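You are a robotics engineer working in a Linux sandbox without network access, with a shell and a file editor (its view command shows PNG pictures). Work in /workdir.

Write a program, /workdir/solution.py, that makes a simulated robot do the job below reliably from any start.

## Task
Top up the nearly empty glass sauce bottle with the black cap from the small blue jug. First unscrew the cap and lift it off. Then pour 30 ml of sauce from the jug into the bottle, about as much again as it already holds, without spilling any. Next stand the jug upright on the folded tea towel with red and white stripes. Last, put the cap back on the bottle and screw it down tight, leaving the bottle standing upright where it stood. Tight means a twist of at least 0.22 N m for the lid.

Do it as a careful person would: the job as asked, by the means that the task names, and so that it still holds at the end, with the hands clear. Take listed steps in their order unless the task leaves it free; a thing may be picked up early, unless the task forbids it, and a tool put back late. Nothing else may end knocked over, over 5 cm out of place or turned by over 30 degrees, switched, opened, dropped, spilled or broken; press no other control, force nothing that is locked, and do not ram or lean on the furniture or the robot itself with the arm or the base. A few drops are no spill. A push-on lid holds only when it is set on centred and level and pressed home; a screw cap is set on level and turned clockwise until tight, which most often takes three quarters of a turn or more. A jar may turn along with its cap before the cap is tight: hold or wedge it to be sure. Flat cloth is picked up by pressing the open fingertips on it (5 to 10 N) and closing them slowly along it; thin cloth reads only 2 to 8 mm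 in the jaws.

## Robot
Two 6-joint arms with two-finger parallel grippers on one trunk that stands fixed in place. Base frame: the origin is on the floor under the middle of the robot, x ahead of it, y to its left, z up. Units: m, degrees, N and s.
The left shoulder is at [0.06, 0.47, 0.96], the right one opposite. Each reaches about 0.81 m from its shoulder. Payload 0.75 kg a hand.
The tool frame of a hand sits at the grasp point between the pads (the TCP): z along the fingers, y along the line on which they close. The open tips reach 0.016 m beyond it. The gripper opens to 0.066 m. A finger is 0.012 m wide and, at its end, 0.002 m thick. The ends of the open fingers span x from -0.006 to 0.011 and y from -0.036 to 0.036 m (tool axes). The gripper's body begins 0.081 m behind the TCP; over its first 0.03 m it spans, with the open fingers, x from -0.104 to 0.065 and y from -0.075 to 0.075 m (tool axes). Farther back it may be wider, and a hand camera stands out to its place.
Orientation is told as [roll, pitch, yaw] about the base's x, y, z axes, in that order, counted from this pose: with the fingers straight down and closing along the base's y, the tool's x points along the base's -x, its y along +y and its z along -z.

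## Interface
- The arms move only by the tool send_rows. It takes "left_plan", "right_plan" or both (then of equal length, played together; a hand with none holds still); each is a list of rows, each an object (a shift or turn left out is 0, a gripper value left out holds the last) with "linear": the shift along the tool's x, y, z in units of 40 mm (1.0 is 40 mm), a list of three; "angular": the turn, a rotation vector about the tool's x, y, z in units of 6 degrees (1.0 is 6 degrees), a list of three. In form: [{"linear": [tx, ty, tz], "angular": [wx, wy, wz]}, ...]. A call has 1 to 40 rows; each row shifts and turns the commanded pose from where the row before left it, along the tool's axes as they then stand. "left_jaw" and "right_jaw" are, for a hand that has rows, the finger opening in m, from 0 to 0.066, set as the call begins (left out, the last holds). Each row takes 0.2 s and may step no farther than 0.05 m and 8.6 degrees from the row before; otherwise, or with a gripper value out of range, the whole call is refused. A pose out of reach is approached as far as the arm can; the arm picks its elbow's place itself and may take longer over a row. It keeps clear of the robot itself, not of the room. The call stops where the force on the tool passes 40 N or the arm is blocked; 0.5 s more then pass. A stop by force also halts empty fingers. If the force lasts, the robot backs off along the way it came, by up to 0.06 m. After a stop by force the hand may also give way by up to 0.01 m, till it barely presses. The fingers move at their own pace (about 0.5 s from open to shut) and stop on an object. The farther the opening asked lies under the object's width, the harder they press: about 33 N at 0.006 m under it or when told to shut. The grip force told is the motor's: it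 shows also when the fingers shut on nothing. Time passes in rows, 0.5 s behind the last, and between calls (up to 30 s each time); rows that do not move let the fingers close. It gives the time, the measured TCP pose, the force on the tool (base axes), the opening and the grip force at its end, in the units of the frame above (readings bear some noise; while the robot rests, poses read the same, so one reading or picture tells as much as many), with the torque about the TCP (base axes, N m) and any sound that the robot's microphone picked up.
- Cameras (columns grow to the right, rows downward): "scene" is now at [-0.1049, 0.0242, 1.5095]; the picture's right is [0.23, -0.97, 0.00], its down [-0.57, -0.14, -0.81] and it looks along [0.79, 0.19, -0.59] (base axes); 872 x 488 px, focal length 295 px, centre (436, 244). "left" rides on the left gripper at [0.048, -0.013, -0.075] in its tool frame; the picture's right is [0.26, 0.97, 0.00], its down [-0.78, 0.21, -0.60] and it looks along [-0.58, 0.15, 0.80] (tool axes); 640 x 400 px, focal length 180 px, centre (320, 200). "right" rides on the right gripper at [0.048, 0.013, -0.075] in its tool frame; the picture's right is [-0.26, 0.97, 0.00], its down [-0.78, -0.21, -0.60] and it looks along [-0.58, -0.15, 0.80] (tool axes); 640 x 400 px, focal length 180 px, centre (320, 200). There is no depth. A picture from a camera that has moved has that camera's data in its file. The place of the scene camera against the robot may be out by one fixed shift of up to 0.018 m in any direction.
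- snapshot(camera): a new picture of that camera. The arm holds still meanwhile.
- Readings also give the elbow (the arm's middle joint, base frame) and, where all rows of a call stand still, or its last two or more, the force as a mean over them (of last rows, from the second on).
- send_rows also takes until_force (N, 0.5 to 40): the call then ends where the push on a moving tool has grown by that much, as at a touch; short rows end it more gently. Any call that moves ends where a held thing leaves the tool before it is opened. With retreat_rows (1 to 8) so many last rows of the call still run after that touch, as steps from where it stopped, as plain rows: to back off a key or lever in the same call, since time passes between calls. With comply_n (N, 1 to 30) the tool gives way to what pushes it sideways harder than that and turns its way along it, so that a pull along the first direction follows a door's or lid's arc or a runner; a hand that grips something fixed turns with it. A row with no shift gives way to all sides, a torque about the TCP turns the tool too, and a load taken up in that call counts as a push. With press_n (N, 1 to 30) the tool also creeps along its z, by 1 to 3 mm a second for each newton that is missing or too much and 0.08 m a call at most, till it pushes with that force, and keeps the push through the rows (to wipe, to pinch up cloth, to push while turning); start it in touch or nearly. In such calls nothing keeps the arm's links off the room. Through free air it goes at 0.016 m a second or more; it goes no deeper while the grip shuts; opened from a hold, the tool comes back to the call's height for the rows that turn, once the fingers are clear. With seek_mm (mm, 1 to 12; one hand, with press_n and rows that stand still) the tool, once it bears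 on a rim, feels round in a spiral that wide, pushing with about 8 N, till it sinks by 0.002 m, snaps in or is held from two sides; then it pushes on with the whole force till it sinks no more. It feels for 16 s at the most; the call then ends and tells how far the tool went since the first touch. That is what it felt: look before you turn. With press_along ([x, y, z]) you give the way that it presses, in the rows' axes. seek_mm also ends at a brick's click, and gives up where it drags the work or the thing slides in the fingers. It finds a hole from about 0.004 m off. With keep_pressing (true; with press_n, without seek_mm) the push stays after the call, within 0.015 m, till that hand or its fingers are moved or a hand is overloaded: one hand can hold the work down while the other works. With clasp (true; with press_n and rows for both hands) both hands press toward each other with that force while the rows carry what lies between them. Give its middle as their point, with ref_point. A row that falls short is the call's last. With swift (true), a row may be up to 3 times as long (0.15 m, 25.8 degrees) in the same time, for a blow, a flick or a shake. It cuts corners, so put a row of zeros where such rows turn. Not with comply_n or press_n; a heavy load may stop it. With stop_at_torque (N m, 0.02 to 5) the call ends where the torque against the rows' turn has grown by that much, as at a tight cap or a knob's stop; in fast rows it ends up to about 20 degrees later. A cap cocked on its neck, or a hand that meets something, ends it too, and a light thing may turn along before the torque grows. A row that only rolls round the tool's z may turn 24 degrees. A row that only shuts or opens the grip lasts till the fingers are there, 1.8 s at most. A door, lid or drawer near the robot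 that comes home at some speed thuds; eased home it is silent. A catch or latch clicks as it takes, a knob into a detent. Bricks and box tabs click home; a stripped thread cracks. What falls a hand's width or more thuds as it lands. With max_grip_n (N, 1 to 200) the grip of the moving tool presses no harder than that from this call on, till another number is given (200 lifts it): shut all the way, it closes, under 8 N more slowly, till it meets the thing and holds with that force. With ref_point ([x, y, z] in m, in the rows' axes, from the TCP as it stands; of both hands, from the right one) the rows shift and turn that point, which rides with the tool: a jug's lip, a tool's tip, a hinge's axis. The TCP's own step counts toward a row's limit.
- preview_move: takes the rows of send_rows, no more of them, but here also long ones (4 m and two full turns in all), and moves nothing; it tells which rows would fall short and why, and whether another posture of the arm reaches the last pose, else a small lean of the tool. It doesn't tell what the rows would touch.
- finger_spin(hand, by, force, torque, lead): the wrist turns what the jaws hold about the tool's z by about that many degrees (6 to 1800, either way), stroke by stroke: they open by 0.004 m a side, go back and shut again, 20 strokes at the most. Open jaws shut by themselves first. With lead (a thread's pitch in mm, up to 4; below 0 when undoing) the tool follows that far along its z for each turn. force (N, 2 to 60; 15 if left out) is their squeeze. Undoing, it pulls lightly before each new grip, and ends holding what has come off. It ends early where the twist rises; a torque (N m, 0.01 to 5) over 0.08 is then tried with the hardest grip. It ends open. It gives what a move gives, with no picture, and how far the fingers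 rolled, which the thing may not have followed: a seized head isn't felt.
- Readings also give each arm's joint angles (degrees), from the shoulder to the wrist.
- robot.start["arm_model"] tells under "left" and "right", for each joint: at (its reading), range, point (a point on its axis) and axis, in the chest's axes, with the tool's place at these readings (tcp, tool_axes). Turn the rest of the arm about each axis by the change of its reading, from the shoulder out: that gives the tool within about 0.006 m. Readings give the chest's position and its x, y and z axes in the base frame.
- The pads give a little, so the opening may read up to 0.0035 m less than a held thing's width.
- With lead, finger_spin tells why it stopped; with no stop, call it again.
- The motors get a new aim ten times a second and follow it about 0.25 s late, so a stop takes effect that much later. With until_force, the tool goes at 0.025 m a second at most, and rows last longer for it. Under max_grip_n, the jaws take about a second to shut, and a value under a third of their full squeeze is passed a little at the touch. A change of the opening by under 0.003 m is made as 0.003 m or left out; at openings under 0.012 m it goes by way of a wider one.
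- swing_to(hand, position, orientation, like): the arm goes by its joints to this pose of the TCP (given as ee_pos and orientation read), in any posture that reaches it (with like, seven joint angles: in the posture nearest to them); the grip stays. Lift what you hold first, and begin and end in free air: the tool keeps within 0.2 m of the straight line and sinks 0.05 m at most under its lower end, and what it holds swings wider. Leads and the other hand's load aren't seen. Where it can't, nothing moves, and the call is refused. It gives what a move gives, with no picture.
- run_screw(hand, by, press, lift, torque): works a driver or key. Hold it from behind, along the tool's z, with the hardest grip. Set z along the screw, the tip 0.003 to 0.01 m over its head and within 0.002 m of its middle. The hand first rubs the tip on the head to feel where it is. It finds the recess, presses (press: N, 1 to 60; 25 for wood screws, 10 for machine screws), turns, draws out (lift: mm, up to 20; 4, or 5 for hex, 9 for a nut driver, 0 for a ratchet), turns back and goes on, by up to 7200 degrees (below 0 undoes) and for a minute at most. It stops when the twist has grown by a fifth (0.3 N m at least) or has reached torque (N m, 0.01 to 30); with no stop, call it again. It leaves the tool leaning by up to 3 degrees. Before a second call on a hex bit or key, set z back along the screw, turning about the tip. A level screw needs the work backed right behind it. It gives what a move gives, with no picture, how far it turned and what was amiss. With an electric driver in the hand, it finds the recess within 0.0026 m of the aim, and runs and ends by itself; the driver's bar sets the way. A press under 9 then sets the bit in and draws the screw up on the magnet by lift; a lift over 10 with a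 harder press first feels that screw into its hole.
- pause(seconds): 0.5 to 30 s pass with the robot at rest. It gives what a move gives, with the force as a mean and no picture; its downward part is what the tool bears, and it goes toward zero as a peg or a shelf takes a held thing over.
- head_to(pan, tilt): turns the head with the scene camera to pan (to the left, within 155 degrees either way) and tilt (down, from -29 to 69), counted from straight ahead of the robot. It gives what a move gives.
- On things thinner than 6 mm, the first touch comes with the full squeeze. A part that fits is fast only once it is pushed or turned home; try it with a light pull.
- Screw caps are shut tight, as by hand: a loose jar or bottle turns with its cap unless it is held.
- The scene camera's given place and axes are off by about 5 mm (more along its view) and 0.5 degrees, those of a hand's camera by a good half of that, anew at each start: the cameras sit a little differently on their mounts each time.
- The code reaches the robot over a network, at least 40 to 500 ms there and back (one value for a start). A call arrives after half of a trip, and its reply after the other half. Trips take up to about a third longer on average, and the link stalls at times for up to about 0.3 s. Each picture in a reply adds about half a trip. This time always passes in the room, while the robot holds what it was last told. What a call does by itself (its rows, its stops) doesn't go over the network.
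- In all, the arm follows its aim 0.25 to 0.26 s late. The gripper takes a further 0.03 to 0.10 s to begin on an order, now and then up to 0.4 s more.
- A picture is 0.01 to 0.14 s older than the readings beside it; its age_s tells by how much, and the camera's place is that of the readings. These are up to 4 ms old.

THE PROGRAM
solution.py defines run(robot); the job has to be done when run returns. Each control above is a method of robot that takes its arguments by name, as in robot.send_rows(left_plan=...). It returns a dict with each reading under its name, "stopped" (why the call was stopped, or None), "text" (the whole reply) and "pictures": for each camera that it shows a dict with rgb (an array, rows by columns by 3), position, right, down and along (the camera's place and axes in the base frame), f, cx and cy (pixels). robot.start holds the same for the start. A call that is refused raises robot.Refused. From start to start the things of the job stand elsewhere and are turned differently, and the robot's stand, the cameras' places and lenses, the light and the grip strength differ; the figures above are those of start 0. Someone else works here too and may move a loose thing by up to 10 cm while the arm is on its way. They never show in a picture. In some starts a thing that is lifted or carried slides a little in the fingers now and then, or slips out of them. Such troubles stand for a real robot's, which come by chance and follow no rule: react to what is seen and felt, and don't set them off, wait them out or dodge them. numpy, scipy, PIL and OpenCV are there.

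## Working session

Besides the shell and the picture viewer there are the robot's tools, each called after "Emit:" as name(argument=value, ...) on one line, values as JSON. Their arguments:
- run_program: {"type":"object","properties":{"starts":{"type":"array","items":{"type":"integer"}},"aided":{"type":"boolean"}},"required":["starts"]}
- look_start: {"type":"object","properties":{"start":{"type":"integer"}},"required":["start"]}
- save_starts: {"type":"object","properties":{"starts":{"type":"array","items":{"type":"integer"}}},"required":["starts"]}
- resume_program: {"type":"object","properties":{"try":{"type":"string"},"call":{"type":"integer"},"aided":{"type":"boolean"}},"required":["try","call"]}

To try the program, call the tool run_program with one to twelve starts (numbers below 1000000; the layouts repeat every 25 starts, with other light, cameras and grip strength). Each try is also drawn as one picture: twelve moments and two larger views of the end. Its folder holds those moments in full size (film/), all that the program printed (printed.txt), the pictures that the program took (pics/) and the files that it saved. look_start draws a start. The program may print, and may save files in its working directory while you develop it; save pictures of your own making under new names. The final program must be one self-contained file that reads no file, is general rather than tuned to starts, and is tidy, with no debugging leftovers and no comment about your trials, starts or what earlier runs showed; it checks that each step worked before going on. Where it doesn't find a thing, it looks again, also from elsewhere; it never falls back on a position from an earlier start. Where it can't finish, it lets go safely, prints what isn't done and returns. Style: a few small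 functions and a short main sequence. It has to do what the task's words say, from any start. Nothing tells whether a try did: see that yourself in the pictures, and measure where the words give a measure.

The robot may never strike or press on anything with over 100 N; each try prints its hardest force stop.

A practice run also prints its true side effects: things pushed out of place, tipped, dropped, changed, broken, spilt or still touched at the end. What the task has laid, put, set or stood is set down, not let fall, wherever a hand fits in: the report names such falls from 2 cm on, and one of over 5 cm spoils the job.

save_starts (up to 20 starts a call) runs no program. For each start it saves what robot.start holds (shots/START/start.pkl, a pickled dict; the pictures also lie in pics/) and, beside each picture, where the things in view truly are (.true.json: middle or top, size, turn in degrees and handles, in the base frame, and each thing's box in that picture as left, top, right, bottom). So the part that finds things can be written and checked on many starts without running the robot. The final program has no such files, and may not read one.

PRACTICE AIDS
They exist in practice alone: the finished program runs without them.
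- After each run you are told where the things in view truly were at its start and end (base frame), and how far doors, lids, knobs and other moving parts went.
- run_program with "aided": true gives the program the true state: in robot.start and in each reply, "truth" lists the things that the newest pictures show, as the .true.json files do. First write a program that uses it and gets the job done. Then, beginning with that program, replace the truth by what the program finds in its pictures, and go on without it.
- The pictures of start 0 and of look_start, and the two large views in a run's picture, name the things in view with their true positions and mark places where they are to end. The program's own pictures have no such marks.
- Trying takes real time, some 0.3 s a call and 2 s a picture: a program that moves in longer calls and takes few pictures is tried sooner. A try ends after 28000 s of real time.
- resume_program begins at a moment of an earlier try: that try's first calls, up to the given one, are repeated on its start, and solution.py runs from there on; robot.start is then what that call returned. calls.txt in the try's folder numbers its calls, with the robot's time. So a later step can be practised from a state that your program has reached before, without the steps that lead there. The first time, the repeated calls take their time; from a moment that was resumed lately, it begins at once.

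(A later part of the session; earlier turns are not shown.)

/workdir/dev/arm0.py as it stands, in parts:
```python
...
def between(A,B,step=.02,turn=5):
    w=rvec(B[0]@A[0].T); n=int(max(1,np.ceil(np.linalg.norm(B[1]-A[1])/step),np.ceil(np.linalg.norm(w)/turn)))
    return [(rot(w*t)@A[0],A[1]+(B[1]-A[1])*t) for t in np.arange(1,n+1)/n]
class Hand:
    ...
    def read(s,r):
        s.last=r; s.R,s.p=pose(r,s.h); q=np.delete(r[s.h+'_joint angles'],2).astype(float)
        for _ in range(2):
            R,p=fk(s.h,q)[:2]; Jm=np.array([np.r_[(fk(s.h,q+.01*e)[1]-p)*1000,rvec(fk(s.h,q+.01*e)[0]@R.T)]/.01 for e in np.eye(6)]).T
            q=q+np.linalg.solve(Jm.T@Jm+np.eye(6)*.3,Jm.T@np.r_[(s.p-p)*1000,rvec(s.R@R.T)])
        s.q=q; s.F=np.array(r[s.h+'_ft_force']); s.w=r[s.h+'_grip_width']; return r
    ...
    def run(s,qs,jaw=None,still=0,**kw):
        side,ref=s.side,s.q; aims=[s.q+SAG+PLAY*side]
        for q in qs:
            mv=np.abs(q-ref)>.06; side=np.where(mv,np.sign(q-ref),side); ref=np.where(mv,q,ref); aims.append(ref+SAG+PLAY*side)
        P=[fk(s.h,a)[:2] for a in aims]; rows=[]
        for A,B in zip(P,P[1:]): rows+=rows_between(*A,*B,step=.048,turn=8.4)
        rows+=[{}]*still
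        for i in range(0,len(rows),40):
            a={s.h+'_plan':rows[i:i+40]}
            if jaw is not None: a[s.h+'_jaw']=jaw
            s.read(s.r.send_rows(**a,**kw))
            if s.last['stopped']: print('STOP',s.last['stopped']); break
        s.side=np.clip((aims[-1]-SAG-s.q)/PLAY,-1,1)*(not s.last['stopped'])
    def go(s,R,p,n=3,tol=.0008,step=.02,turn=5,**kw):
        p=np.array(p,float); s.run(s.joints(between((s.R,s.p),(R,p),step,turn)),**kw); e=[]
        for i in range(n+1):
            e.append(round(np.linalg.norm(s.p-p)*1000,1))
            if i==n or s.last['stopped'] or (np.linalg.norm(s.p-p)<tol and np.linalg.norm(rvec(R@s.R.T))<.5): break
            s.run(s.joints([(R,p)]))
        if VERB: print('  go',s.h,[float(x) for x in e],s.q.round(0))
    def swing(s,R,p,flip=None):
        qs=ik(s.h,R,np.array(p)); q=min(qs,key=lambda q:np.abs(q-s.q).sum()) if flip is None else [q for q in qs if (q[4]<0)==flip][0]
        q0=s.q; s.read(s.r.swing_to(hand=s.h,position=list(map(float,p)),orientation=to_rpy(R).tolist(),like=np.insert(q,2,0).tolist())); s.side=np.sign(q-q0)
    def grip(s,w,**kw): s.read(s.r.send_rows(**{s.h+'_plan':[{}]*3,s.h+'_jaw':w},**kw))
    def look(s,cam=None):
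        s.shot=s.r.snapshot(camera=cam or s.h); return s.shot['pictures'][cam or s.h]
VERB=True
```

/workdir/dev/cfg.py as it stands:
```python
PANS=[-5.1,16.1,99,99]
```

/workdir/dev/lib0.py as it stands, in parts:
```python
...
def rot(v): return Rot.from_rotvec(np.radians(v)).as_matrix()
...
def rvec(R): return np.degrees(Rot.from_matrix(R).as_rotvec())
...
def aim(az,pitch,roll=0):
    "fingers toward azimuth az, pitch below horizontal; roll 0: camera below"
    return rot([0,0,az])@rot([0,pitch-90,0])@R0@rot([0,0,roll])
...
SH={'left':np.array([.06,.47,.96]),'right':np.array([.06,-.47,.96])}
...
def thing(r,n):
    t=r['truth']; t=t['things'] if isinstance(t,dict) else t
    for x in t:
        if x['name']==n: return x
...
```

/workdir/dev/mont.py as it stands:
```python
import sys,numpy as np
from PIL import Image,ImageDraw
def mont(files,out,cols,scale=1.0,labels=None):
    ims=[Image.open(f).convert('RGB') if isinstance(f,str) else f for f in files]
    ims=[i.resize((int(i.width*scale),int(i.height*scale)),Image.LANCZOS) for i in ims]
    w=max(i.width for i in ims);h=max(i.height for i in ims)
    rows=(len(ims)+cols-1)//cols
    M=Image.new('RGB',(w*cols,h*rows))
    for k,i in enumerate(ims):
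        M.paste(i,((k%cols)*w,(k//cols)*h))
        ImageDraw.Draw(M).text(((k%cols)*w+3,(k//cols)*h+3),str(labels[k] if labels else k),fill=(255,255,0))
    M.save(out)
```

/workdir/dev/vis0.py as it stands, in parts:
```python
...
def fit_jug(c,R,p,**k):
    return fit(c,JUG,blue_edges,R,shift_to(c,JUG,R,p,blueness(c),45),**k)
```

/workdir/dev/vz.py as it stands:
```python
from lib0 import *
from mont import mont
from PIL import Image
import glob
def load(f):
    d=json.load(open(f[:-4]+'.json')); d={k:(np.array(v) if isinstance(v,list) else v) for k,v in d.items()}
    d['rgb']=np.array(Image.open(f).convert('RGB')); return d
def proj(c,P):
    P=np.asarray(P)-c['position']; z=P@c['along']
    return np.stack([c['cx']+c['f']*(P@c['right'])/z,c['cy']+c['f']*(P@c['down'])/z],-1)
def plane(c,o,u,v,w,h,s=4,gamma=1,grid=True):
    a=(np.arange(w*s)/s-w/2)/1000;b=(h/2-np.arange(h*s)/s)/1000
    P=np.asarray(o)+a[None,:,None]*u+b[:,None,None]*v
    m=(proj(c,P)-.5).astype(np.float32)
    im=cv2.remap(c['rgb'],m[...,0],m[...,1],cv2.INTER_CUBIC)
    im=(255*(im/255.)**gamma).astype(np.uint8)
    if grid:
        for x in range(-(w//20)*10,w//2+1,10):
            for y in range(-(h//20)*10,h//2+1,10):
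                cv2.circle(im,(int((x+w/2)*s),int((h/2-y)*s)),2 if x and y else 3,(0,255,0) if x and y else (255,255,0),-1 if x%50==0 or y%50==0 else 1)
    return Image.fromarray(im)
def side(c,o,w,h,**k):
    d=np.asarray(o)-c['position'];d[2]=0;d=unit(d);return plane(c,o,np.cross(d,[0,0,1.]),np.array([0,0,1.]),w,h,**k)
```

Emit:
run_program(starts=[3,28], aided=true)

```text
start 3: the program crashed; ended at 33 s after 27 calls; force stops 1, the hardest at 40 N; side effects: cream jug is still touched; picture: runs/007_start3/film.png
truly, at the start (base frame, m): hot sauce bottle middle [0.571, 0.138, 0.999], turned -119.0 degrees; cream jug middle [0.34, 0.187, 0.965], turned -86.0 degrees; folded tea towel middle [0.401, -0.012, 0.923], turned -97.0 degrees; lid middle [0.571, 0.138, 1.078], turned -119.0 degrees; empty seltzer can middle [0.368, 0.55, 0.976], turned -90.0 degrees; date stamp middle [0.344, 0.34, 0.954], turned -90.0 degrees; empty seltzer can middle [0.368, 0.635, 0.976], turned -90.0 degrees; empty seltzer can middle [0.368, 0.72, 0.976], turned -90.0 degrees; label card middle [0.504, 0.37, 0.916], turned 0.0 degrees; can crusher ram middle [0.628, 0.6, 1.134], slid to -0.0 (shut 0.0, open 0.126); can crusher lever middle [0.675, 0.556, 1.301], turned to -0.0 degrees (shut 0.0, open 115.0)
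truly, at the end (base frame, m): hot sauce bottle middle [0.571, 0.138, 0.999], turned -119.0 degrees; cream jug middle [0.341, 0.179, 0.997], turned -87.0 degrees; folded tea towel middle [0.401, -0.012, 0.923], turned -97.0 degrees; lid middle [0.571, 0.138, 1.078], turned -119.0 degrees; date stamp middle [0.344, 0.34, 0.954], turned -90.0 degrees; empty seltzer can middle [0.368, 0.55, 0.976], turned -90.0 degrees; empty seltzer can middle [0.368, 0.635, 0.976], turned -90.0 degrees; label card middle [0.504, 0.37, 0.916], turned 0.0 degrees; empty seltzer can middle [0.368, 0.72, 0.976], turned -90.0 degrees; returns cupboard drawer middle [0.489, 0.32, 0.751], slid to 0.0 (shut 0.0, open 0.42); can crusher ram middle [0.628, 0.6, 1.134], slid to -0.0 (shut 0.0, open 0.126); empty carton middle [0.7, 0.2, 1.032], turned -90.0 degrees; empty carton middle [0.7, 0.085, 1.032], turned -90.0 degrees; can crusher lever middle [0.675, 0.556, 1.301], turned to -0.0 degrees (shut 0.0, open 115.0); empty carton middle [0.7, -0.03, 1.032], turned -90.0 degrees
truly, parts that move: can crusher ram slides from 0 (shut) to 126 (open) mm: -0 at the start, -0 to -0 on the way, -0 at the end; can crusher lever turns from 0 (shut) to 115 (open) degrees: -0 at the start, -0 to -0 on the way, -0 at the end; returns cupboard drawer slides from 0 (shut) to 420 (open) mm: 0 at the start, 0 to 0 on the way, 0 at the end
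MODE 0
  go right [3.1, 5.1] [ 52.  29.  76.  69.  40. -84.]
jug [0.3479 0.2005 0.9345] [ 2.4 -1.7 94.3] 0.92
  go right [1.2, 3.8] [ 54.  38.  62.  66.  41. -78.]
jug [0.3479 0.1989 0.932 ] [ 2.8 -1.4 94.2] 0.86
  go right [2.0, 1.7] [ 56.  43.  55.  65.  40. -74.]
jug [0.3483 0.1977 0.9301] [ 1.7 -0.4 94.8] 0.71
  go right [1.8, 1.7, 4.4, 3.2] [ 56.  46.  50.  60.  41. -69.]
  go right [6.1, 3.0, 6.6, 4.7] [ 58.  52.  41.  57.  42. -65.]
dict_keys(['stopped', 'text', 'taken', 'truth', 'pictures']) taken
shut w 0.063 inhand [-3.3  2.2 -3.3] [ 0.2 -1.6  1.6] 0.36 true [0.337, 0.185, 0.966] -87.0 2 read [0.349 0.197 0.98 ] {} []
  go right [8.0, 2.6] [ 58.  53.  29.  48.  49. -53.]
lift w 0.063 inhand [-3.1  2.1 -3. ] [ 0.2 -1.8  1.9] 0.28 true [0.34, 0.186, 1.018] -87.0 2 read [0.35  0.196 1.033] {} []
STOP stopped in row 2 (right hand): the force on the tool passed its limit at 40 N (the readings are from after the stop); the commanded pose is now the measured one
  go right [359.7] [ 57.  51.  35.  49.  47. -55.]
there w 0.0626 inhand [-2.5  4.1 -2. ] [-2.4  0.1  6.6] 0.14 true [0.342, 0.179, 0.997] -87.0 2 read [0.352 0.192 1.013] {} []
Traceback (most recent call last):
  File "solution.py", line 243, in run
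    L.swing(aim(-60,45),[.3,.0,1.15]); L.go(aim(-60,38),[.31,-.04,1.05],n=1)
    ~~~~~~~^^^^^^^^^^^^^^^^^^^^^^^^^^
  File "solution.py", line 216, in swing
    q0=s.q; s.read(s.r.swing_to(hand=s.h,position=list(map(float,p)),orientation=to_rpy(R).tolist(),like=np.insert(q,2,0).tolist())); s.side=np.sign(q-q0)
                   ~~~~~~~~~~~~^^^^^^^^^^^^^^^^^^^^^^^^^^^^^^^^^^^^^^^^^^^^^^^^^^^^^^^^^^^^^^^^^^^^^^^^^^^^^^^^^^^^^^^^^^^^^^^^^^^^
Refused: it found no way there; nothing moved

start 28: the program crashed; ended at 23 s after 26 calls; force stops 1, the hardest at 40 N; side effects: cream jug tipped; spilled 12 ml or g; spilled 12 ml, and the words allow no drop; cream jug is still touched; something was spilt; picture: runs/007_start28/film.png
truly, at the start (base frame, m): hot sauce bottle middle [0.571, 0.138, 0.999], turned -119.0 degrees; cream jug middle [0.34, 0.187, 0.965], turned -86.0 degrees; folded tea towel middle [0.401, -0.012, 0.923], turned -97.0 degrees; lid middle [0.571, 0.138, 1.078], turned -119.0 degrees; empty seltzer can middle [0.368, 0.55, 0.976], turned -90.0 degrees; date stamp middle [0.344, 0.34, 0.954], turned -90.0 degrees; empty seltzer can middle [0.368, 0.635, 0.976], turned -90.0 degrees; empty seltzer can middle [0.368, 0.72, 0.976], turned -90.0 degrees; label card middle [0.504, 0.37, 0.916], turned 0.0 degrees; can crusher ram middle [0.628, 0.6, 1.134], slid to -0.0 (shut 0.0, open 0.126); can crusher lever middle [0.675, 0.556, 1.301], turned to -0.0 degrees (shut 0.0, open 115.0)
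truly, at the end (base frame, m): hot sauce bottle middle [0.571, 0.138, 0.999], turned -119.0 degrees; cream jug middle [0.349, 0.142, 0.98], turned -85.0 degrees; folded tea towel middle [0.401, -0.012, 0.923], turned -97.0 degrees; lid middle [0.571, 0.138, 1.078], turned -119.0 degrees; empty seltzer can middle [0.368, 0.55, 0.976], turned -90.0 degrees; date stamp middle [0.344, 0.34, 0.954], turned -90.0 degrees; empty seltzer can middle [0.368, 0.635, 0.976], turned -90.0 degrees; label card middle [0.504, 0.37, 0.916], turned 0.0 degrees; empty seltzer can middle [0.368, 0.72, 0.976], turned -90.0 degrees; can crusher ram middle [0.628, 0.6, 1.134], slid to -0.0 (shut 0.0, open 0.126); empty carton middle [0.7, 0.085, 1.032], turned -90.0 degrees; empty carton middle [0.7, 0.2, 1.032], turned -90.0 degrees; returns cupboard drawer middle [0.489, 0.32, 0.751], slid to 0.0 (shut 0.0, open 0.42); empty carton middle [0.7, -0.03, 1.032], turned -90.0 degrees; can crusher lever middle [0.675, 0.556, 1.301], turned to -0.0 degrees (shut 0.0, open 115.0)
truly, parts that move: can crusher ram slides from 0 (shut) to 126 (open) mm: -0 at the start, -0 to -0 on the way, -0 at the end; can crusher lever turns from 0 (shut) to 115 (open) degrees: -0 at the start, -0 to -0 on the way, -0 at the end; returns cupboard drawer slides from 0 (shut) to 420 (open) mm: 0 at the start, 0 to 0 on the way, 0 at the end
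MODE 1
  go right [1.7, 2.5] [ 49.  23.  83.  64.  43. -83.]
jug [0.3462 0.2051 0.9338] [ 1.6 -2.1 94.4] 0.92
  go right [0.7] [ 52.  32.  72.  63.  42. -79.]
jug [0.3462 0.2031 0.9309] [ 2.  -2.  94.2] 0.83
  go right [1.3, 2.5] [ 53.  35.  69.  64.  40. -79.]
jug [0.347 0.203 0.93 ] [ 1.6 -1.7 97.4] 0.77
  go right [1.8, 0.9, 2.7, 1.8] [ 52.  36.  65.  62.  46. -78.]
  go right [2.9, 0.9, 4.2, 3.2] [ 54.  41.  60.  61.  44. -77.]
dict_keys(['stopped', 'text', 'taken', 'truth', 'pictures']) taken
shut w 0.0088 inhand [ 6.5  1.9 -0.6] [-0.2 -0.3 -0.2] 0.57 true [0.341, 0.187, 0.965] -84.0 1 read [0.347 0.201 0.98 ] {} []
  go right [18.5, 14.4] [ 54.  40.  52.  54.  49. -66.]
lift w 0.0088 inhand [ 5.9  1.8 -2.5] [-0.5  6.1  0.1] 0.64 true [0.343, 0.18, 0.993] -84.0 13 read [0.346 0.202 1.014] {} []
STOP stopped in row 2 (right hand): the force on the tool passed its limit at 40 N (the readings are from after the stop); the commanded pose is now the measured one
  go right [353.5] [ 53.  39.  54.  53.  48. -66.]
there w 0.0085 inhand [ 3.5  2.3 13.9] [-3.8 -0.7 -0.5] 0.21 true [0.349, 0.142, 0.98] -85.0 55 read [0.35  0.196 1.011] {} []
Traceback (most recent call last):
  File "solution.py", line 243, in run
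    L.swing(aim(-60,45),[.3,.0,1.15]); L.go(aim(-60,38),[.31,-.04,1.05],n=1)
    ~~~~~~~^^^^^^^^^^^^^^^^^^^^^^^^^^
  File "solution.py", line 216, in swing
    q0=s.q; s.read(s.r.swing_to(hand=s.h,position=list(map(float,p)),orientation=to_rpy(R).tolist(),like=np.insert(q,2,0).tolist())); s.side=np.sign(q-q0)
                   ~~~~~~~~~~~~^^^^^^^^^^^^^^^^^^^^^^^^^^^^^^^^^^^^^^^^^^^^^^^^^^^^^^^^^^^^^^^^^^^^^^^^^^^^^^^^^^^^^^^^^^^^^^^^^^^^
Refused: it found no way there; nothing moved
```

```bash
cd /workdir/dev; ls ../runs/007_start3/pics | grep png | tr '\n' ' '; python3 -c "
from vz import *
f=[x for x in sorted(glob.glob('../runs/007_start3/pics/*.png')) if '000_' not in x]
g=[x for x in sorted(glob.glob('../runs/007_start28/pics/*.png')) if '000_' not in x]
ff=sorted(glob.glob('../runs/007_start3/film/*'))
mont([Image.open(x).rotate(180) for x in f[3:6]+g[-2:]]+[Image.open(ff[-3]).resize((640,400))],'/tmp/m.png',3,.9)"
```

```text
000_left.png 000_right.png 000_scene.png 005_right.png 008_right.png 012_right.png 023_right.png 025_right.png 029_right.png 031_right.png 
```

View /tmp/m.png

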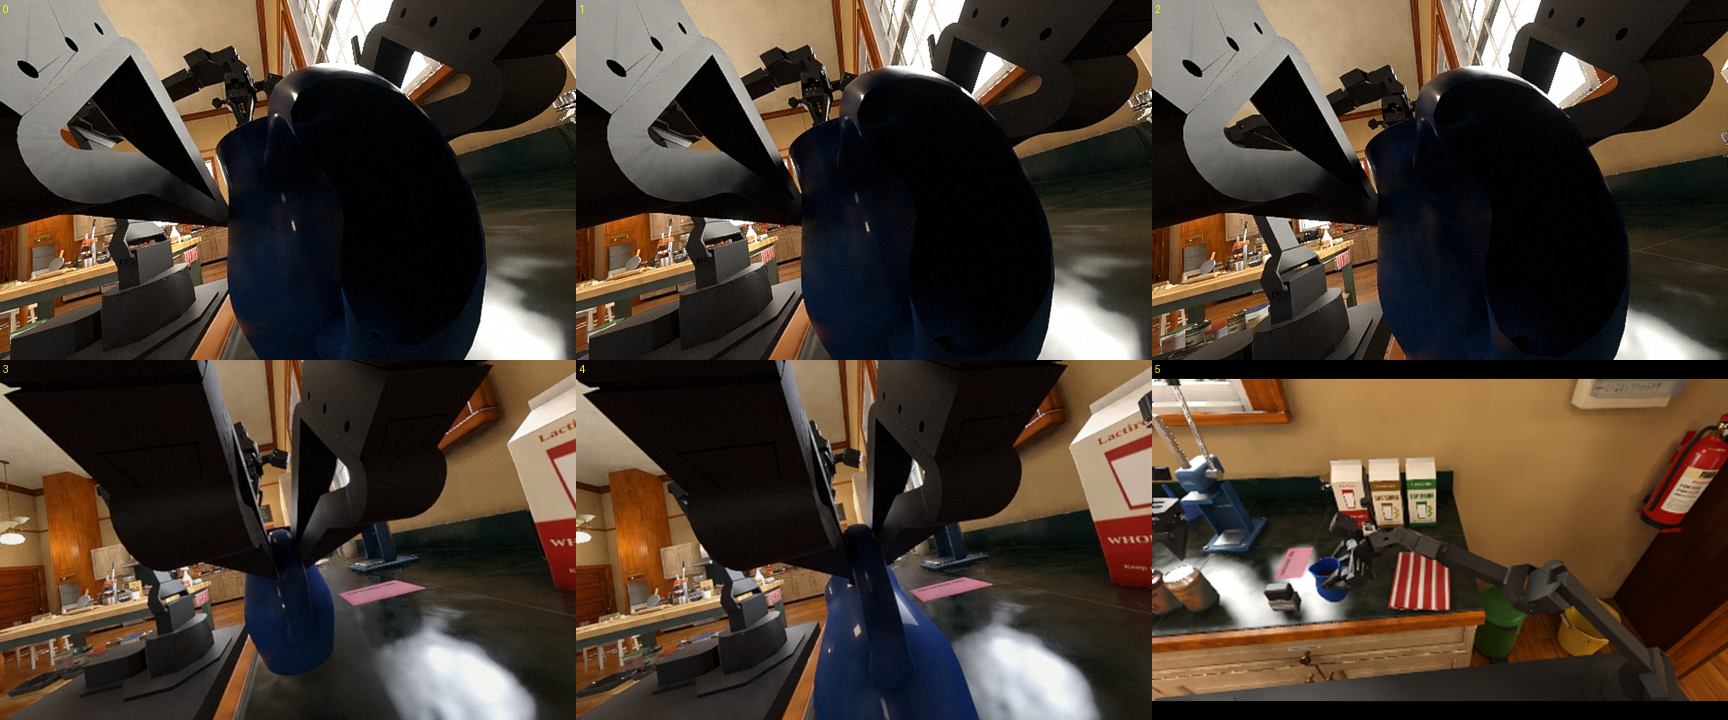

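```bash
cd /workdir; python3 - <<'E'
s=open('dev/arm0.py').read()
s=s.replace("    return [(rot(w*t)@A[0],A[1]+(B[1]-A[1])*t) for t in np.arange(1,n+1)/n]","    T=np.arange(1,n+1)/n if n<2 else (1-np.cos(np.pi*np.arange(1,int(n*1.5)+1)/int(n*1.5)))/2\n    return [(rot(w*t)@A[0],A[1]+(B[1]-A[1])*t) for t in T]")
s=s.replace("        s.side=np.clip(","        LOG.append(dict(h=s.h,q0=q0,aims=aims,want=qs[-1],q=s.q,F=s.F,M=s.last[s.h+'_moment'],t=s.last['clock'],stop=s.last['stopped'])); pickle.dump(LOG,open('log.pkl','wb'))\n        s.side=np.clip(")
s=s.replace("side,ref=s.side,s.q;","q0=s.q; side,ref=s.side,s.q;")
s+="LOG=[]\n"
open('dev/arm0.py','w').write(s)
E
cat > dev/e5.py <<'E'
def run(robot):
    A=Hand(robot,'left');B=Hand(robot,'right')
    t=thing(robot.start,'cream jug'); pj=np.array(t['centre'])-[0,0,.05]; Rj=rot([0,0,t['yaw']+180])
    m=int(np.argmin([abs(robot.start['head pan, tilt'][0]-x) for x in PANS]))
    pit,pt,phi,roll=MODES[m]
    print('MODE',MODES[m])
    def tgt(back): R=Rj@aim(phi,pit,roll); return R,pj+Rj@pt-R[:,2]*back
    R,p=tgt(.11); A.swing(R,p+[0,0,.03],flip=False)
    for back in (.1,.06):
        A.go(*tgt(back),n=1); Rj,pj,q=fit_jug(A.look(),Rj,pj); print('jug',pj.round(4),rvec(Rj).round(1),round(q,2))
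    A.go(*tgt(.035)); A.go(*tgt(0),step=.008,n=1); A.look(); A.grip(0); print(A.last['left_grasp_force'])
    def rep(tag):
        t=thing(A.last,'cream jug'); Rr=A.R@Rh
        print(tag,'w',A.w,'true',t['centre'],t['yaw'],t['tilt'],'read',(A.p+A.R@(ph+Rh[:,2]*.05)).round(3),round(np.degrees(np.arccos(Rr[2,2])),1),A.F)
    Rh,ph=A.R.T@Rj,A.R.T@(pj-A.p); rep('shut')
    A.go(A.R,A.p+[0,0,.06],n=1); rep('lift')
    LIP=np.array([.0385,0,.1]); W=np.array([.38,.1,1.1]); az=AZ[m]
    def pp(tilt):
        Rj=rot([0,0,az])@rot([0,tilt,0]); R=Rj@Rh.T; return R,W-Rj@LIP-R@ph
    A.go(*pp(0),n=1); rep('there')
    B.swing(aim(60,40),[.33,-.08,1.15]); B.go(aim(60,38),[.335,.0,1.07],n=1)
    global VERB; VERB=False
    for tilt in range(10,90,5):
        if tilt<30 and tilt%10: continue
        R,p=pp(tilt)
        if np.linalg.norm(p-R[:,2]*.2-SH['left'])>.592: break
        A.go(*pp(tilt),n=1,turn=3); rep(tilt)
        if tilt>=40: B.look()
E
echo "PANS=[13.3,-15.3,-9.0];MODES=[(45,[0,0,.085],0,0),(25,[0,0,.085],0,0),(50,[0,0,.085],180,0)];AZ=[-90,-60,135]" > dev/cfg.py; cat dev/lib0.py dev/vis0.py dev/arm0.py dev/cfg.py dev/e5.py > solution.py
```

```text
(no output)
```

Emit:
run_program(starts=[0,6], aided=true)

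```text
start 0: the program ran to its end; ended at 53 s after 32 calls; force stops 0; side effects: none; picture: runs/008_start0/film.png
truly, at the start (base frame, m): hot sauce bottle middle [0.542, 0.097, 0.999], turned 124.0 degrees; cream jug middle [0.482, 0.187, 0.965], turned 180.0 degrees; folded tea towel middle [0.366, -0.09, 0.923], turned 151.0 degrees; lid middle [0.542, 0.097, 1.078], turned 124.0 degrees; empty seltzer can middle [0.368, 0.485, 0.976], turned -90.0 degrees; empty seltzer can middle [0.368, 0.4, 0.976], turned -90.0 degrees; empty seltzer can middle [0.368, 0.57, 0.976], turned -90.0 degrees; date stamp middle [0.378, 0.247, 0.954], turned -90.0 degrees; can crusher ram middle [0.628, 0.45, 1.134], slid to -0.0 (shut 0.0, open 0.126); label card middle [0.538, 0.277, 0.916], turned 0.0 degrees; can crusher lever middle [0.675, 0.406, 1.301], turned to -0.0 degrees (shut 0.0, open 115.0)
truly, at the end (base frame, m): hot sauce bottle middle [0.542, 0.097, 0.999], turned 124.0 degrees; cream jug middle [0.482, 0.19, 0.965], turned -179.0 degrees; folded tea towel middle [0.366, -0.09, 0.923], turned 151.0 degrees; lid middle [0.542, 0.097, 1.078], turned 124.0 degrees; date stamp middle [0.378, 0.247, 0.954], turned -90.0 degrees; label card middle [0.538, 0.277, 0.916], turned 0.0 degrees; empty seltzer can middle [0.368, 0.4, 0.976], turned -90.0 degrees; empty carton middle [0.7, 0.05, 1.032], turned -90.0 degrees; empty seltzer can middle [0.368, 0.485, 0.976], turned -90.0 degrees; empty carton middle [0.7, -0.065, 1.032], turned -90.0 degrees; returns cupboard drawer middle [0.489, 0.17, 0.751], slid to 0.0 (shut 0.0, open 0.42); can crusher ram middle [0.628, 0.45, 1.134], slid to -0.0 (shut 0.0, open 0.126); empty carton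 middle [0.7, -0.18, 1.032], turned -90.0 degrees; can crusher lever middle [0.675, 0.406, 1.301], turned to -0.0 degrees (shut 0.0, open 115.0); lid middle [0.81, 0.15, 1.034], turned 180.0 degrees; empty seltzer can middle [0.368, 0.57, 0.976], turned -90.0 degrees
truly, parts that move: can crusher ram slides from 0 (shut) to 126 (open) mm: -0 at the start, -0 to -0 on the way, -0 at the end; can crusher lever turns from 0 (shut) to 115 (open) degrees: -0 at the start, -0 to -0 on the way, -0 at the end; returns cupboard drawer slides from 0 (shut) to 420 (open) mm: 0 at the start, 0 to 0 on the way, 0 at the end
MODE (45, [0, 0, 0.085], 0, 0)
  go left [1.1, 0.9] [ 53.  -1. 100. -42.  58.  69.]
jug [0.4972 0.1764 0.9236] [ 0.1 -0.1 -2.3] 0.99
  go left [3.1, 1.6] [ 48.   6.  96. -40.  52.  65.]
jug [0.4982 0.1777 0.9224] [ 0.  -1.9 -2.1] 0.99
  go left [2.3, 2.0, 2.1, 2.1] [ 47.   8.  98. -45.  47.  68.]
  go left [2.2, 2.6] [ 45.  13.  96. -46.  44.  69.]
32.8
shut w 0.0606 true [0.482, 0.188, 0.965] -180.0 0 read [0.497 0.178 0.972] 1.9 [ 11.6 -12.6  -0.8]
STOP stopped in row 6 (left hand): the held thing left the tool; the commanded pose is now the measured one
  go left [3.1] [ 45.  10.  88. -39.  52.  58.]
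lift w 0.0 true [0.482, 0.19, 0.965] -179.0 0 read [0.497 0.177 1.035] 2.0 [1.3 0.9 0.4]
  go left [2.7, 1.8] [ 31.   3.  93.  42.  64. -72.]
there w 0.0 true [0.482, 0.19, 0.965] -179.0 0 read [0.381 0.138 1.049] 0.2 [15.  -8.4  3.1]
  go right [3.6, 1.2] [60.  7. 95.  0. 27. -1.]
10 w 0.0 true [0.482, 0.19, 0.965] -179.0 0 read [0.38  0.146 1.058] 10.0 [-12.6   8.1  -7.2]
20 w 0.0 true [0.482, 0.19, 0.965] -179.0 0 read [0.38  0.153 1.066] 20.0 [15.4 -9.9  7.6]
30 w 0.0 true [0.482, 0.19, 0.965] -179.0 0 read [0.381 0.158 1.075] 29.8 [ 12.8 -12.4   6.7]
35 w 0.0 true [0.482, 0.19, 0.965] -179.0 0 read [0.381 0.16  1.08 ] 35.0 [ 3.5 -3.5  7.5]
40 w 0.0 true [0.482, 0.19, 0.965] -179.0 0 read [0.379 0.161 1.087] 40.0 [-15.   15.5 -14.1]
45 w 0.0 true [0.482, 0.19, 0.965] -179.0 0 read [0.38  0.163 1.092] 44.8 [-16.9  17.3 -15.7]

start 6: the program crashed; ended at 57 s after 52 calls; force stops 0; side effects: cream jug is still touched; picture: runs/008_start6/film.png
truly, at the start (base frame, m): hot sauce bottle middle [0.535, 0.164, 0.999], turned -133.0 degrees; cream jug middle [0.388, 0.109, 0.965], turned -27.0 degrees; folded tea towel middle [0.518, -0.088, 0.923], turned -88.0 degrees; lid middle [0.535, 0.164, 1.078], turned -133.0 degrees; empty seltzer can middle [0.368, 0.55, 0.976], turned -90.0 degrees; empty seltzer can middle [0.368, 0.635, 0.976], turned -90.0 degrees; empty seltzer can middle [0.368, 0.72, 0.976], turned -90.0 degrees; date stamp middle [0.378, 0.232, 0.954], turned -90.0 degrees; can crusher ram middle [0.628, 0.6, 1.134], slid to -0.0 (shut 0.0, open 0.126); label card middle [0.538, 0.262, 0.916], turned 0.0 degrees; can crusher lever middle [0.675, 0.556, 1.301], turned to -0.0 degrees (shut 0.0, open 115.0)
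truly, at the end (base frame, m): hot sauce bottle middle [0.535, 0.164, 0.999], turned -133.0 degrees; cream jug middle [0.411, 0.041, 1.106], turned -47.0 degrees; folded tea towel middle [0.518, -0.088, 0.923], turned -88.0 degrees; lid middle [0.535, 0.164, 1.078], turned -133.0 degrees; date stamp middle [0.378, 0.232, 0.954], turned -90.0 degrees; label card middle [0.538, 0.262, 0.916], turned 0.0 degrees; empty carton middle [0.7, 0.085, 1.032], turned -90.0 degrees; empty carton middle [0.7, -0.03, 1.032], turned -90.0 degrees; empty carton middle [0.7, 0.2, 1.032], turned -90.0 degrees
truly, parts that move: can crusher ram slides from 0 (shut) to 126 (open) mm: -0 at the start, -0 to -0 on the way, -0 at the end; can crusher lever turns from 0 (shut) to 115 (open) degrees: -0 at the start, -0 to -0 on the way, -0 at the end; returns cupboard drawer slides from 0 (shut) to 420 (open) mm: 0 at the start, 0 to 0 on the way, 0 at the end
[7.3, 1.3] [ 54.  -0. 100. -24.  49.  34.]
lift w 0.0624 true [0.391, 0.112, 1.026] -27.0 0 read [0.379 0.137 1.016] 4.9 [  2.4  -0.6 -14. ]
  go left [0.7, 1.0] [50.  8. 84. -4. 48.  6.]
there w 0.0624 true [0.418, 0.047, 1.063] -41.0 4 read [0.408 0.073 1.051] 0.3 [ 12.  -12.6   0.2]
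  go right [2.2, 1.7] [60.  6. 95.  1. 26. -1.]
10 w 0.0622 true [0.42, 0.042, 1.073] -42.0 8 read [0.414 0.068 1.057] 10.4 [ 13.3 -16.2   0.7]
20 w 0.062 true [0.418, 0.039, 1.084] -43.0 7 read [0.418 0.063 1.068] 20.4 [ 10.8 -14.6  -0.9]
30 w 0.0616 true [0.408, 0.032, 1.087] -46.0 10 read [0.42  0.058 1.078] 30.6 [-0.3 -0.5  0.1]
35 w 0.0616 true [0.409, 0.038, 1.077] -45.0 10 read [0.423 0.058 1.081] 34.9 [ 2.3 -3.9 -7.7]
40 w 0.0614 true [0.411, 0.039, 1.077] -45.0 10 read [0.423 0.056 1.085] 39.7 [-11.8   9.6  -8.8]
45 w 0.0612 true [0.413, 0.039, 1.083] -45.0 10 read [0.424 0.055 1.092] 45.4 [  0.7   0.8 -12.1]
50 w 0.061 true [0.413, 0.04, 1.085] -45.0 8 read [0.425 0.055 1.098] 50.3 [-8.  11.6 -5. ]
55 w 0.0608 true [0.414, 0.041, 1.088] -45.0 7 read [0.425 0.056 1.102] 55.0 [ 2.  -0.4  2.9]
60 w 0.0606 true [0.412, 0.04, 1.092] -46.0 7 read [0.424 0.055 1.108] 59.9 [ 1.  -1.6  4.3]
65 w 0.0604 true [0.413, 0.041, 1.094] -46.0 6 read [0.425 0.056 1.111] 64.8 [ 10.6 -13.3 -11.4]
70 w 0.0602 true [0.408, 0.041, 1.101] -47.0 6 read [0.42  0.057 1.12 ] 70.2 [ 1.1 -2.2  5. ]
75 w 0.0602 true [0.41, 0.041, 1.106] -47.0 10 read [0.421 0.058 1.125] 75.1 [-9.7 10.  -1. ]
Traceback (most recent call last):
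  File "solution.py", line 251, in run
    A.go(*pp(tilt),n=1,turn=3); rep(tilt)
    ~~~~^^^^^^^^^^^^^^^^^^^^^^
  File "solution.py", line 210, in go
    p=np.array(p,float); s.run(s.joints(between((s.R,s.p),(R,p),step,turn)),**kw); e=[]
                               ~~~~~~~~^^^^^^^^^^^^^^^^^^^^^^^^^^^^^^^^^^^^
  File "solution.py", line 192, in joints
    if q is None or np.abs(q-qs[-1]).max()>60: raise RuntimeError(f'no path {p} {qs[-1]} {q}')
                                               ^^^^^^^^^^^^^^^^^^^^^^^^^^^^^^^^^^^^^^^^^^^^^^^
RuntimeError: no path [0.39637026 0.08406741 1.13371744] [  50.7012847     9.47608655  122.01182723 -175.05755418   67.13917153
  175.22949976] [ 50.71553252  10.08204616 121.97670769   4.92351697 -68.92731601
  -4.74526372]
```

```bash
cd /workdir; cat > dev/e6.py <<'E'
def run(robot):
    A=Hand(robot,'left');B=Hand(robot,'right')
    t=thing(robot.start,'cream jug'); pj=np.array(t['centre'])-[0,0,.05]; Rj=rot([0,0,t['yaw']+180])
    m=int(np.argmin([abs(robot.start['head pan, tilt'][0]-x) for x in PANS]))
    pit,pt,al,jaw=MODES[m]
    print('MODE',MODES[m])
    def tgt(back): R=Rj@rot([0,al,0])@aim(-90,pit); return R,pj+Rj@pt-R[:,2]*back
    R,p=tgt(.10); A.swing(R,p+[0,0,.03],flip=False)
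    for back in (.09,.05):
        A.go(*tgt(back),n=1); Rj,pj,q=fit_jug(A.look(),Rj,pj); print('jug',pj.round(4),rvec(Rj).round(1),round(q,2))
    A.go(*tgt(.035),jaw=jaw); A.go(*tgt(-.002),step=.008,n=1); A.look(); A.grip(0); print(A.last['left_grasp_force'])
    def rep(tag):
        t=thing(A.last,'cream jug'); Rr=A.R@Rh
        print(tag,'w',A.w,'true',t['centre'],t['yaw'],t['tilt'],'read',(A.p+A.R@(ph+Rh[:,2]*.05)).round(3),round(np.degrees(np.arccos(Rr[2,2])),1))
    Rh,ph=A.R.T@Rj,A.R.T@(pj-A.p); rep('shut')
    global VERB; VERB=False
    A.go(A.R,A.p+[0,0,.02],n=1,step=.008); rep('lift')
    A.go(A.R,A.p+[0,0,.04],n=1); rep('lift'); A.look()
    LIP=np.array([.0385,0,.1]); W=np.array([.42,.13,1.1]); az=45
    def pp(tilt):
        Rj=rot([0,0,az])@rot([0,tilt,0]); R=Rj@Rh.T; return R,W-Rj@LIP-R@ph
    A.go(*pp(0),n=1); rep('there')
    B.swing(aim(80,40),[.38,-.12,1.15]); B.go(aim(80,38),[.40,-.03,1.08],n=1)
    for tilt in range(10,90,5):
        if tilt<30 and tilt%10: continue
        try: A.go(*pp(tilt),n=1,turn=3); rep(tilt)
        except RuntimeError as e: print(e); break
        if tilt>=40: B.look()
    print(A.q); A.look()
E
echo "PANS=[8.6,-1.4];MODES=[(45,[-.071,0,.063],0,.036),(35,[-.064,0,.081],40,.036)]" > dev/cfg.py; cat dev/lib0.py dev/vis0.py dev/arm0.py dev/cfg.py dev/e6.py > solution.py
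```

```text
(no output)
```

Emit:
run_program(starts=[7,32], aided=true)

```text
start 7: the program ran to its end; ended at 67 s after 63 calls; force stops 0; side effects: none; picture: runs/009_start7/film.png
truly, at the start (base frame, m): hot sauce bottle middle [0.509, 0.033, 0.999], turned 35.0 degrees; cream jug middle [0.511, 0.155, 0.965], turned -178.0 degrees; folded tea towel middle [0.465, -0.129, 0.923], turned -87.0 degrees; lid middle [0.509, 0.033, 1.078], turned 35.0 degrees; empty seltzer can middle [0.368, 0.5, 0.976], turned -90.0 degrees; empty seltzer can middle [0.368, 0.585, 0.976], turned -90.0 degrees; empty seltzer can middle [0.368, 0.67, 0.976], turned -90.0 degrees; date stamp middle [0.378, 0.232, 0.954], turned -90.0 degrees; can crusher ram middle [0.628, 0.55, 1.134], slid to -0.0 (shut 0.0, open 0.126); label card middle [0.538, 0.262, 0.916], turned 0.0 degrees; can crusher lever middle [0.675, 0.506, 1.301], turned to -0.0 degrees (shut 0.0, open 115.0)
truly, at the end (base frame, m): hot sauce bottle middle [0.509, 0.033, 0.999], turned 35.0 degrees; cream jug middle [0.502, 0.144, 0.965], turned -163.0 degrees; folded tea towel middle [0.465, -0.129, 0.923], turned -87.0 degrees; lid middle [0.509, 0.033, 1.078], turned 35.0 degrees; date stamp middle [0.378, 0.232, 0.954], turned -90.0 degrees; empty carton middle [0.7, -0.08, 1.032], turned -90.0 degrees; empty carton middle [0.7, 0.035, 1.032], turned -90.0 degrees; empty carton middle [0.7, 0.15, 1.032], turned -90.0 degrees; label card middle [0.538, 0.262, 0.916], turned 0.0 degrees
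truly, parts that move: can crusher ram slides from 0 (shut) to 126 (open) mm: -0 at the start, -0 to -0 on the way, -0 at the end; can crusher lever turns from 0 (shut) to 115 (open) degrees: -0 at the start, -0 to -0 on the way, -0 at the end; returns cupboard drawer slides from 0 (shut) to 420 (open) mm: 0 at the start, 0 to 0 on the way, 0 at the end
MODE (45, [-0.071, 0, 0.063], 0, 0.036)
  go left [4.7, 1.3] [ 17.   7.  96.  47.  67. -86.]
jug [0.5329 0.1565 0.9248] [-1.9  0.3  1.6] 0.71
  go left [1.1, 1.5] [ 18.  14.  91.  49.  65. -87.]
jug [0.533  0.1569 0.9225] [-1.8  0.2  2.9] 0.75
  go left [3.2, 1.6, 2.6, 2.3] [ 20.  15.  93.  50.  61. -88.]
  go left [4.3, 3.6] [ 23.  18.  93.  51.  57. -88.]
26.3
shut w 0.0 true [0.502, 0.144, 0.965] -163.0 0 read [0.533 0.158 0.972] 1.8
lift w 0.0 true [0.502, 0.144, 0.965] -163.0 0 read [0.534 0.158 0.994] 1.9
lift w 0.0 true [0.502, 0.144, 0.965] -163.0 0 read [0.534 0.158 1.033] 1.8
there w 0.0 true [0.502, 0.144, 0.965] -163.0 0 read [0.393 0.102 1.051] 0.4
10 w 0.0 true [0.502, 0.144, 0.965] -163.0 0 read [0.386 0.099 1.055] 9.8
20 w 0.0 true [0.502, 0.144, 0.965] -163.0 0 read [0.383 0.093 1.067] 19.8
30 w 0.0 true [0.502, 0.144, 0.965] -163.0 0 read [0.378 0.09  1.075] 30.1
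35 w 0.0 true [0.502, 0.144, 0.965] -163.0 0 read [0.378 0.088 1.081] 35.3
40 w 0.0 true [0.502, 0.144, 0.965] -163.0 0 read [0.377 0.088 1.085] 40.2
45 w 0.0 true [0.502, 0.144, 0.965] -163.0 0 read [0.375 0.086 1.09 ] 45.8
50 w 0.0 true [0.502, 0.144, 0.965] -163.0 0 read [0.374 0.086 1.096] 50.3
55 w 0.0 true [0.502, 0.144, 0.965] -163.0 0 read [0.375 0.085 1.103] 55.5
60 w 0.0 true [0.502, 0.144, 0.965] -163.0 0 read [0.376 0.085 1.108] 60.3
65 w 0.0 true [0.502, 0.144, 0.965] -163.0 0 read [0.376 0.087 1.114] 65.2
70 w 0.0 true [0.502, 0.144, 0.965] -163.0 0 read [0.377 0.088 1.118] 70.0
75 w 0.0 true [0.502, 0.144, 0.965] -163.0 0 read [0.379 0.089 1.125] 75.3
80 w 0.0 true [0.502, 0.144, 0.965] -163.0 0 read [0.38 0.09 1.13] 80.8
85 w 0.0 true [0.502, 0.144, 0.965] -163.0 0 read [0.384 0.093 1.134] 85.4
[28.69637376  2.32915392 95.46001172 91.28372835 61.34320467 -9.15400047]

start 32: the program ran to its end; ended at 67 s after 64 calls; force stops 0; side effects: cream jug tipped; spilled 127 ml or g; spilled 127 ml, and the words allow no drop; cream jug is still touched; something was spilt; picture: runs/009_start32/film.png
truly, at the start (base frame, m): hot sauce bottle middle [0.509, 0.033, 0.999], turned 35.0 degrees; cream jug middle [0.511, 0.155, 0.965], turned -178.0 degrees; folded tea towel middle [0.465, -0.129, 0.923], turned -87.0 degrees; lid middle [0.509, 0.033, 1.078], turned 35.0 degrees; empty seltzer can middle [0.368, 0.5, 0.976], turned -90.0 degrees; empty seltzer can middle [0.368, 0.585, 0.976], turned -90.0 degrees; empty seltzer can middle [0.368, 0.67, 0.976], turned -90.0 degrees; date stamp middle [0.378, 0.232, 0.954], turned -90.0 degrees; can crusher ram middle [0.628, 0.55, 1.134], slid to -0.0 (shut 0.0, open 0.126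); label card middle [0.538, 0.262, 0.916], turned 0.0 degrees; can crusher lever middle [0.675, 0.506, 1.301], turned to -0.0 degrees (shut 0.0, open 115.0)
truly, at the end (base frame, m): hot sauce bottle middle [0.509, 0.033, 0.999], turned 35.0 degrees; cream jug middle [0.379, 0.071, 1.152], turned -124.0 degrees; folded tea towel middle [0.465, -0.129, 0.923], turned -87.0 degrees; lid middle [0.509, 0.033, 1.078], turned 35.0 degrees; date stamp middle [0.378, 0.232, 0.954], turned -90.0 degrees; empty carton middle [0.7, -0.08, 1.032], turned -90.0 degrees; empty carton middle [0.7, 0.035, 1.032], turned -90.0 degrees; label card middle [0.538, 0.262, 0.916], turned 0.0 degrees; empty carton middle [0.7, 0.15, 1.032], turned -90.0 degrees
truly, parts that move: can crusher ram slides from 0 (shut) to 126 (open) mm: -0 at the start, -0 to -0 on the way, -0 at the end; can crusher lever turns from 0 (shut) to 115 (open) degrees: -0 at the start, -0 to -0 on the way, -0 at the end; returns cupboard drawer slides from 0 (shut) to 420 (open) mm: 0 at the start, 0 to 0 on the way, 0 at the end
MODE (35, [-0.064, 0, 0.081], 40, 0.036)
  go left [2.4, 3.7] [  9.  30.  74.  62.  96. -62.]
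jug [0.5384 0.1537 0.9288] [-0.7 -0.1  4.8] 0.75
  go left [2.2, 0.8] [ 12.  32.  71.  64.  91. -59.]
jug [0.5367 0.1525 0.9269] [-2.7 -0.1  6.9] 0.76
  go left [2.2, 1.6, 2.6, 1.3] [ 14.  30.  77.  66.  86. -63.]
  go left [3.2, 1.3] [ 18.  31.  78.  68.  82. -63.]
32.5
shut w 0.0088 true [0.508, 0.14, 0.968] -172.0 11 read [0.537 0.155 0.977] 2.7
lift w 0.0088 true [0.507, 0.14, 0.983] -172.0 10 read [0.536 0.155 0.994] 2.1
lift w 0.0088 true [0.509, 0.14, 1.025] -171.0 10 read [0.537 0.155 1.037] 2.3
there w 0.0088 true [0.377, 0.073, 1.046] -135.0 9 read [0.391 0.105 1.054] 0.3
10 w 0.0088 true [0.372, 0.065, 1.052] -136.0 14 read [0.386 0.098 1.056] 10.5
20 w 0.0088 true [0.367, 0.06, 1.065] -136.0 22 read [0.382 0.093 1.065] 20.7
30 w 0.0088 true [0.364, 0.057, 1.083] -137.0 30 read [0.379 0.089 1.079] 29.8
35 w 0.0088 true [0.364, 0.056, 1.087] -136.0 36 read [0.378 0.088 1.081] 35.1
40 w 0.0088 true [0.363, 0.055, 1.094] -136.0 40 read [0.377 0.086 1.086] 39.8
45 w 0.0088 true [0.364, 0.055, 1.1] -136.0 46 read [0.377 0.086 1.09 ] 45.3
50 w 0.0088 true [0.364, 0.055, 1.109] -136.0 50 read [0.376 0.085 1.097] 50.0
55 w 0.0088 true [0.363, 0.056, 1.116] -136.0 56 read [0.375 0.085 1.103] 55.7
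60 w 0.0088 true [0.366, 0.059, 1.122] -135.0 60 read [0.377 0.087 1.108] 60.3
65 w 0.0085 true [0.367, 0.059, 1.132] -136.0 65 read [0.377 0.086 1.116] 65.1
70 w 0.0085 true [0.37, 0.062, 1.137] -136.0 69 read [0.379 0.088 1.12 ] 69.8
75 w 0.0085 true [0.372, 0.064, 1.143] -134.0 74 read [0.38  0.089 1.125] 74.6
80 w 0.0085 true [0.375, 0.067, 1.15] -131.0 80 read [0.382 0.091 1.13 ] 80.4
85 w 0.0085 true [0.379, 0.07, 1.152] -124.0 84 read [0.384 0.093 1.132] 85.1
[ 31.56344015   2.36328662 112.00073106 132.74117084  60.18224152
 -15.21868789]
```

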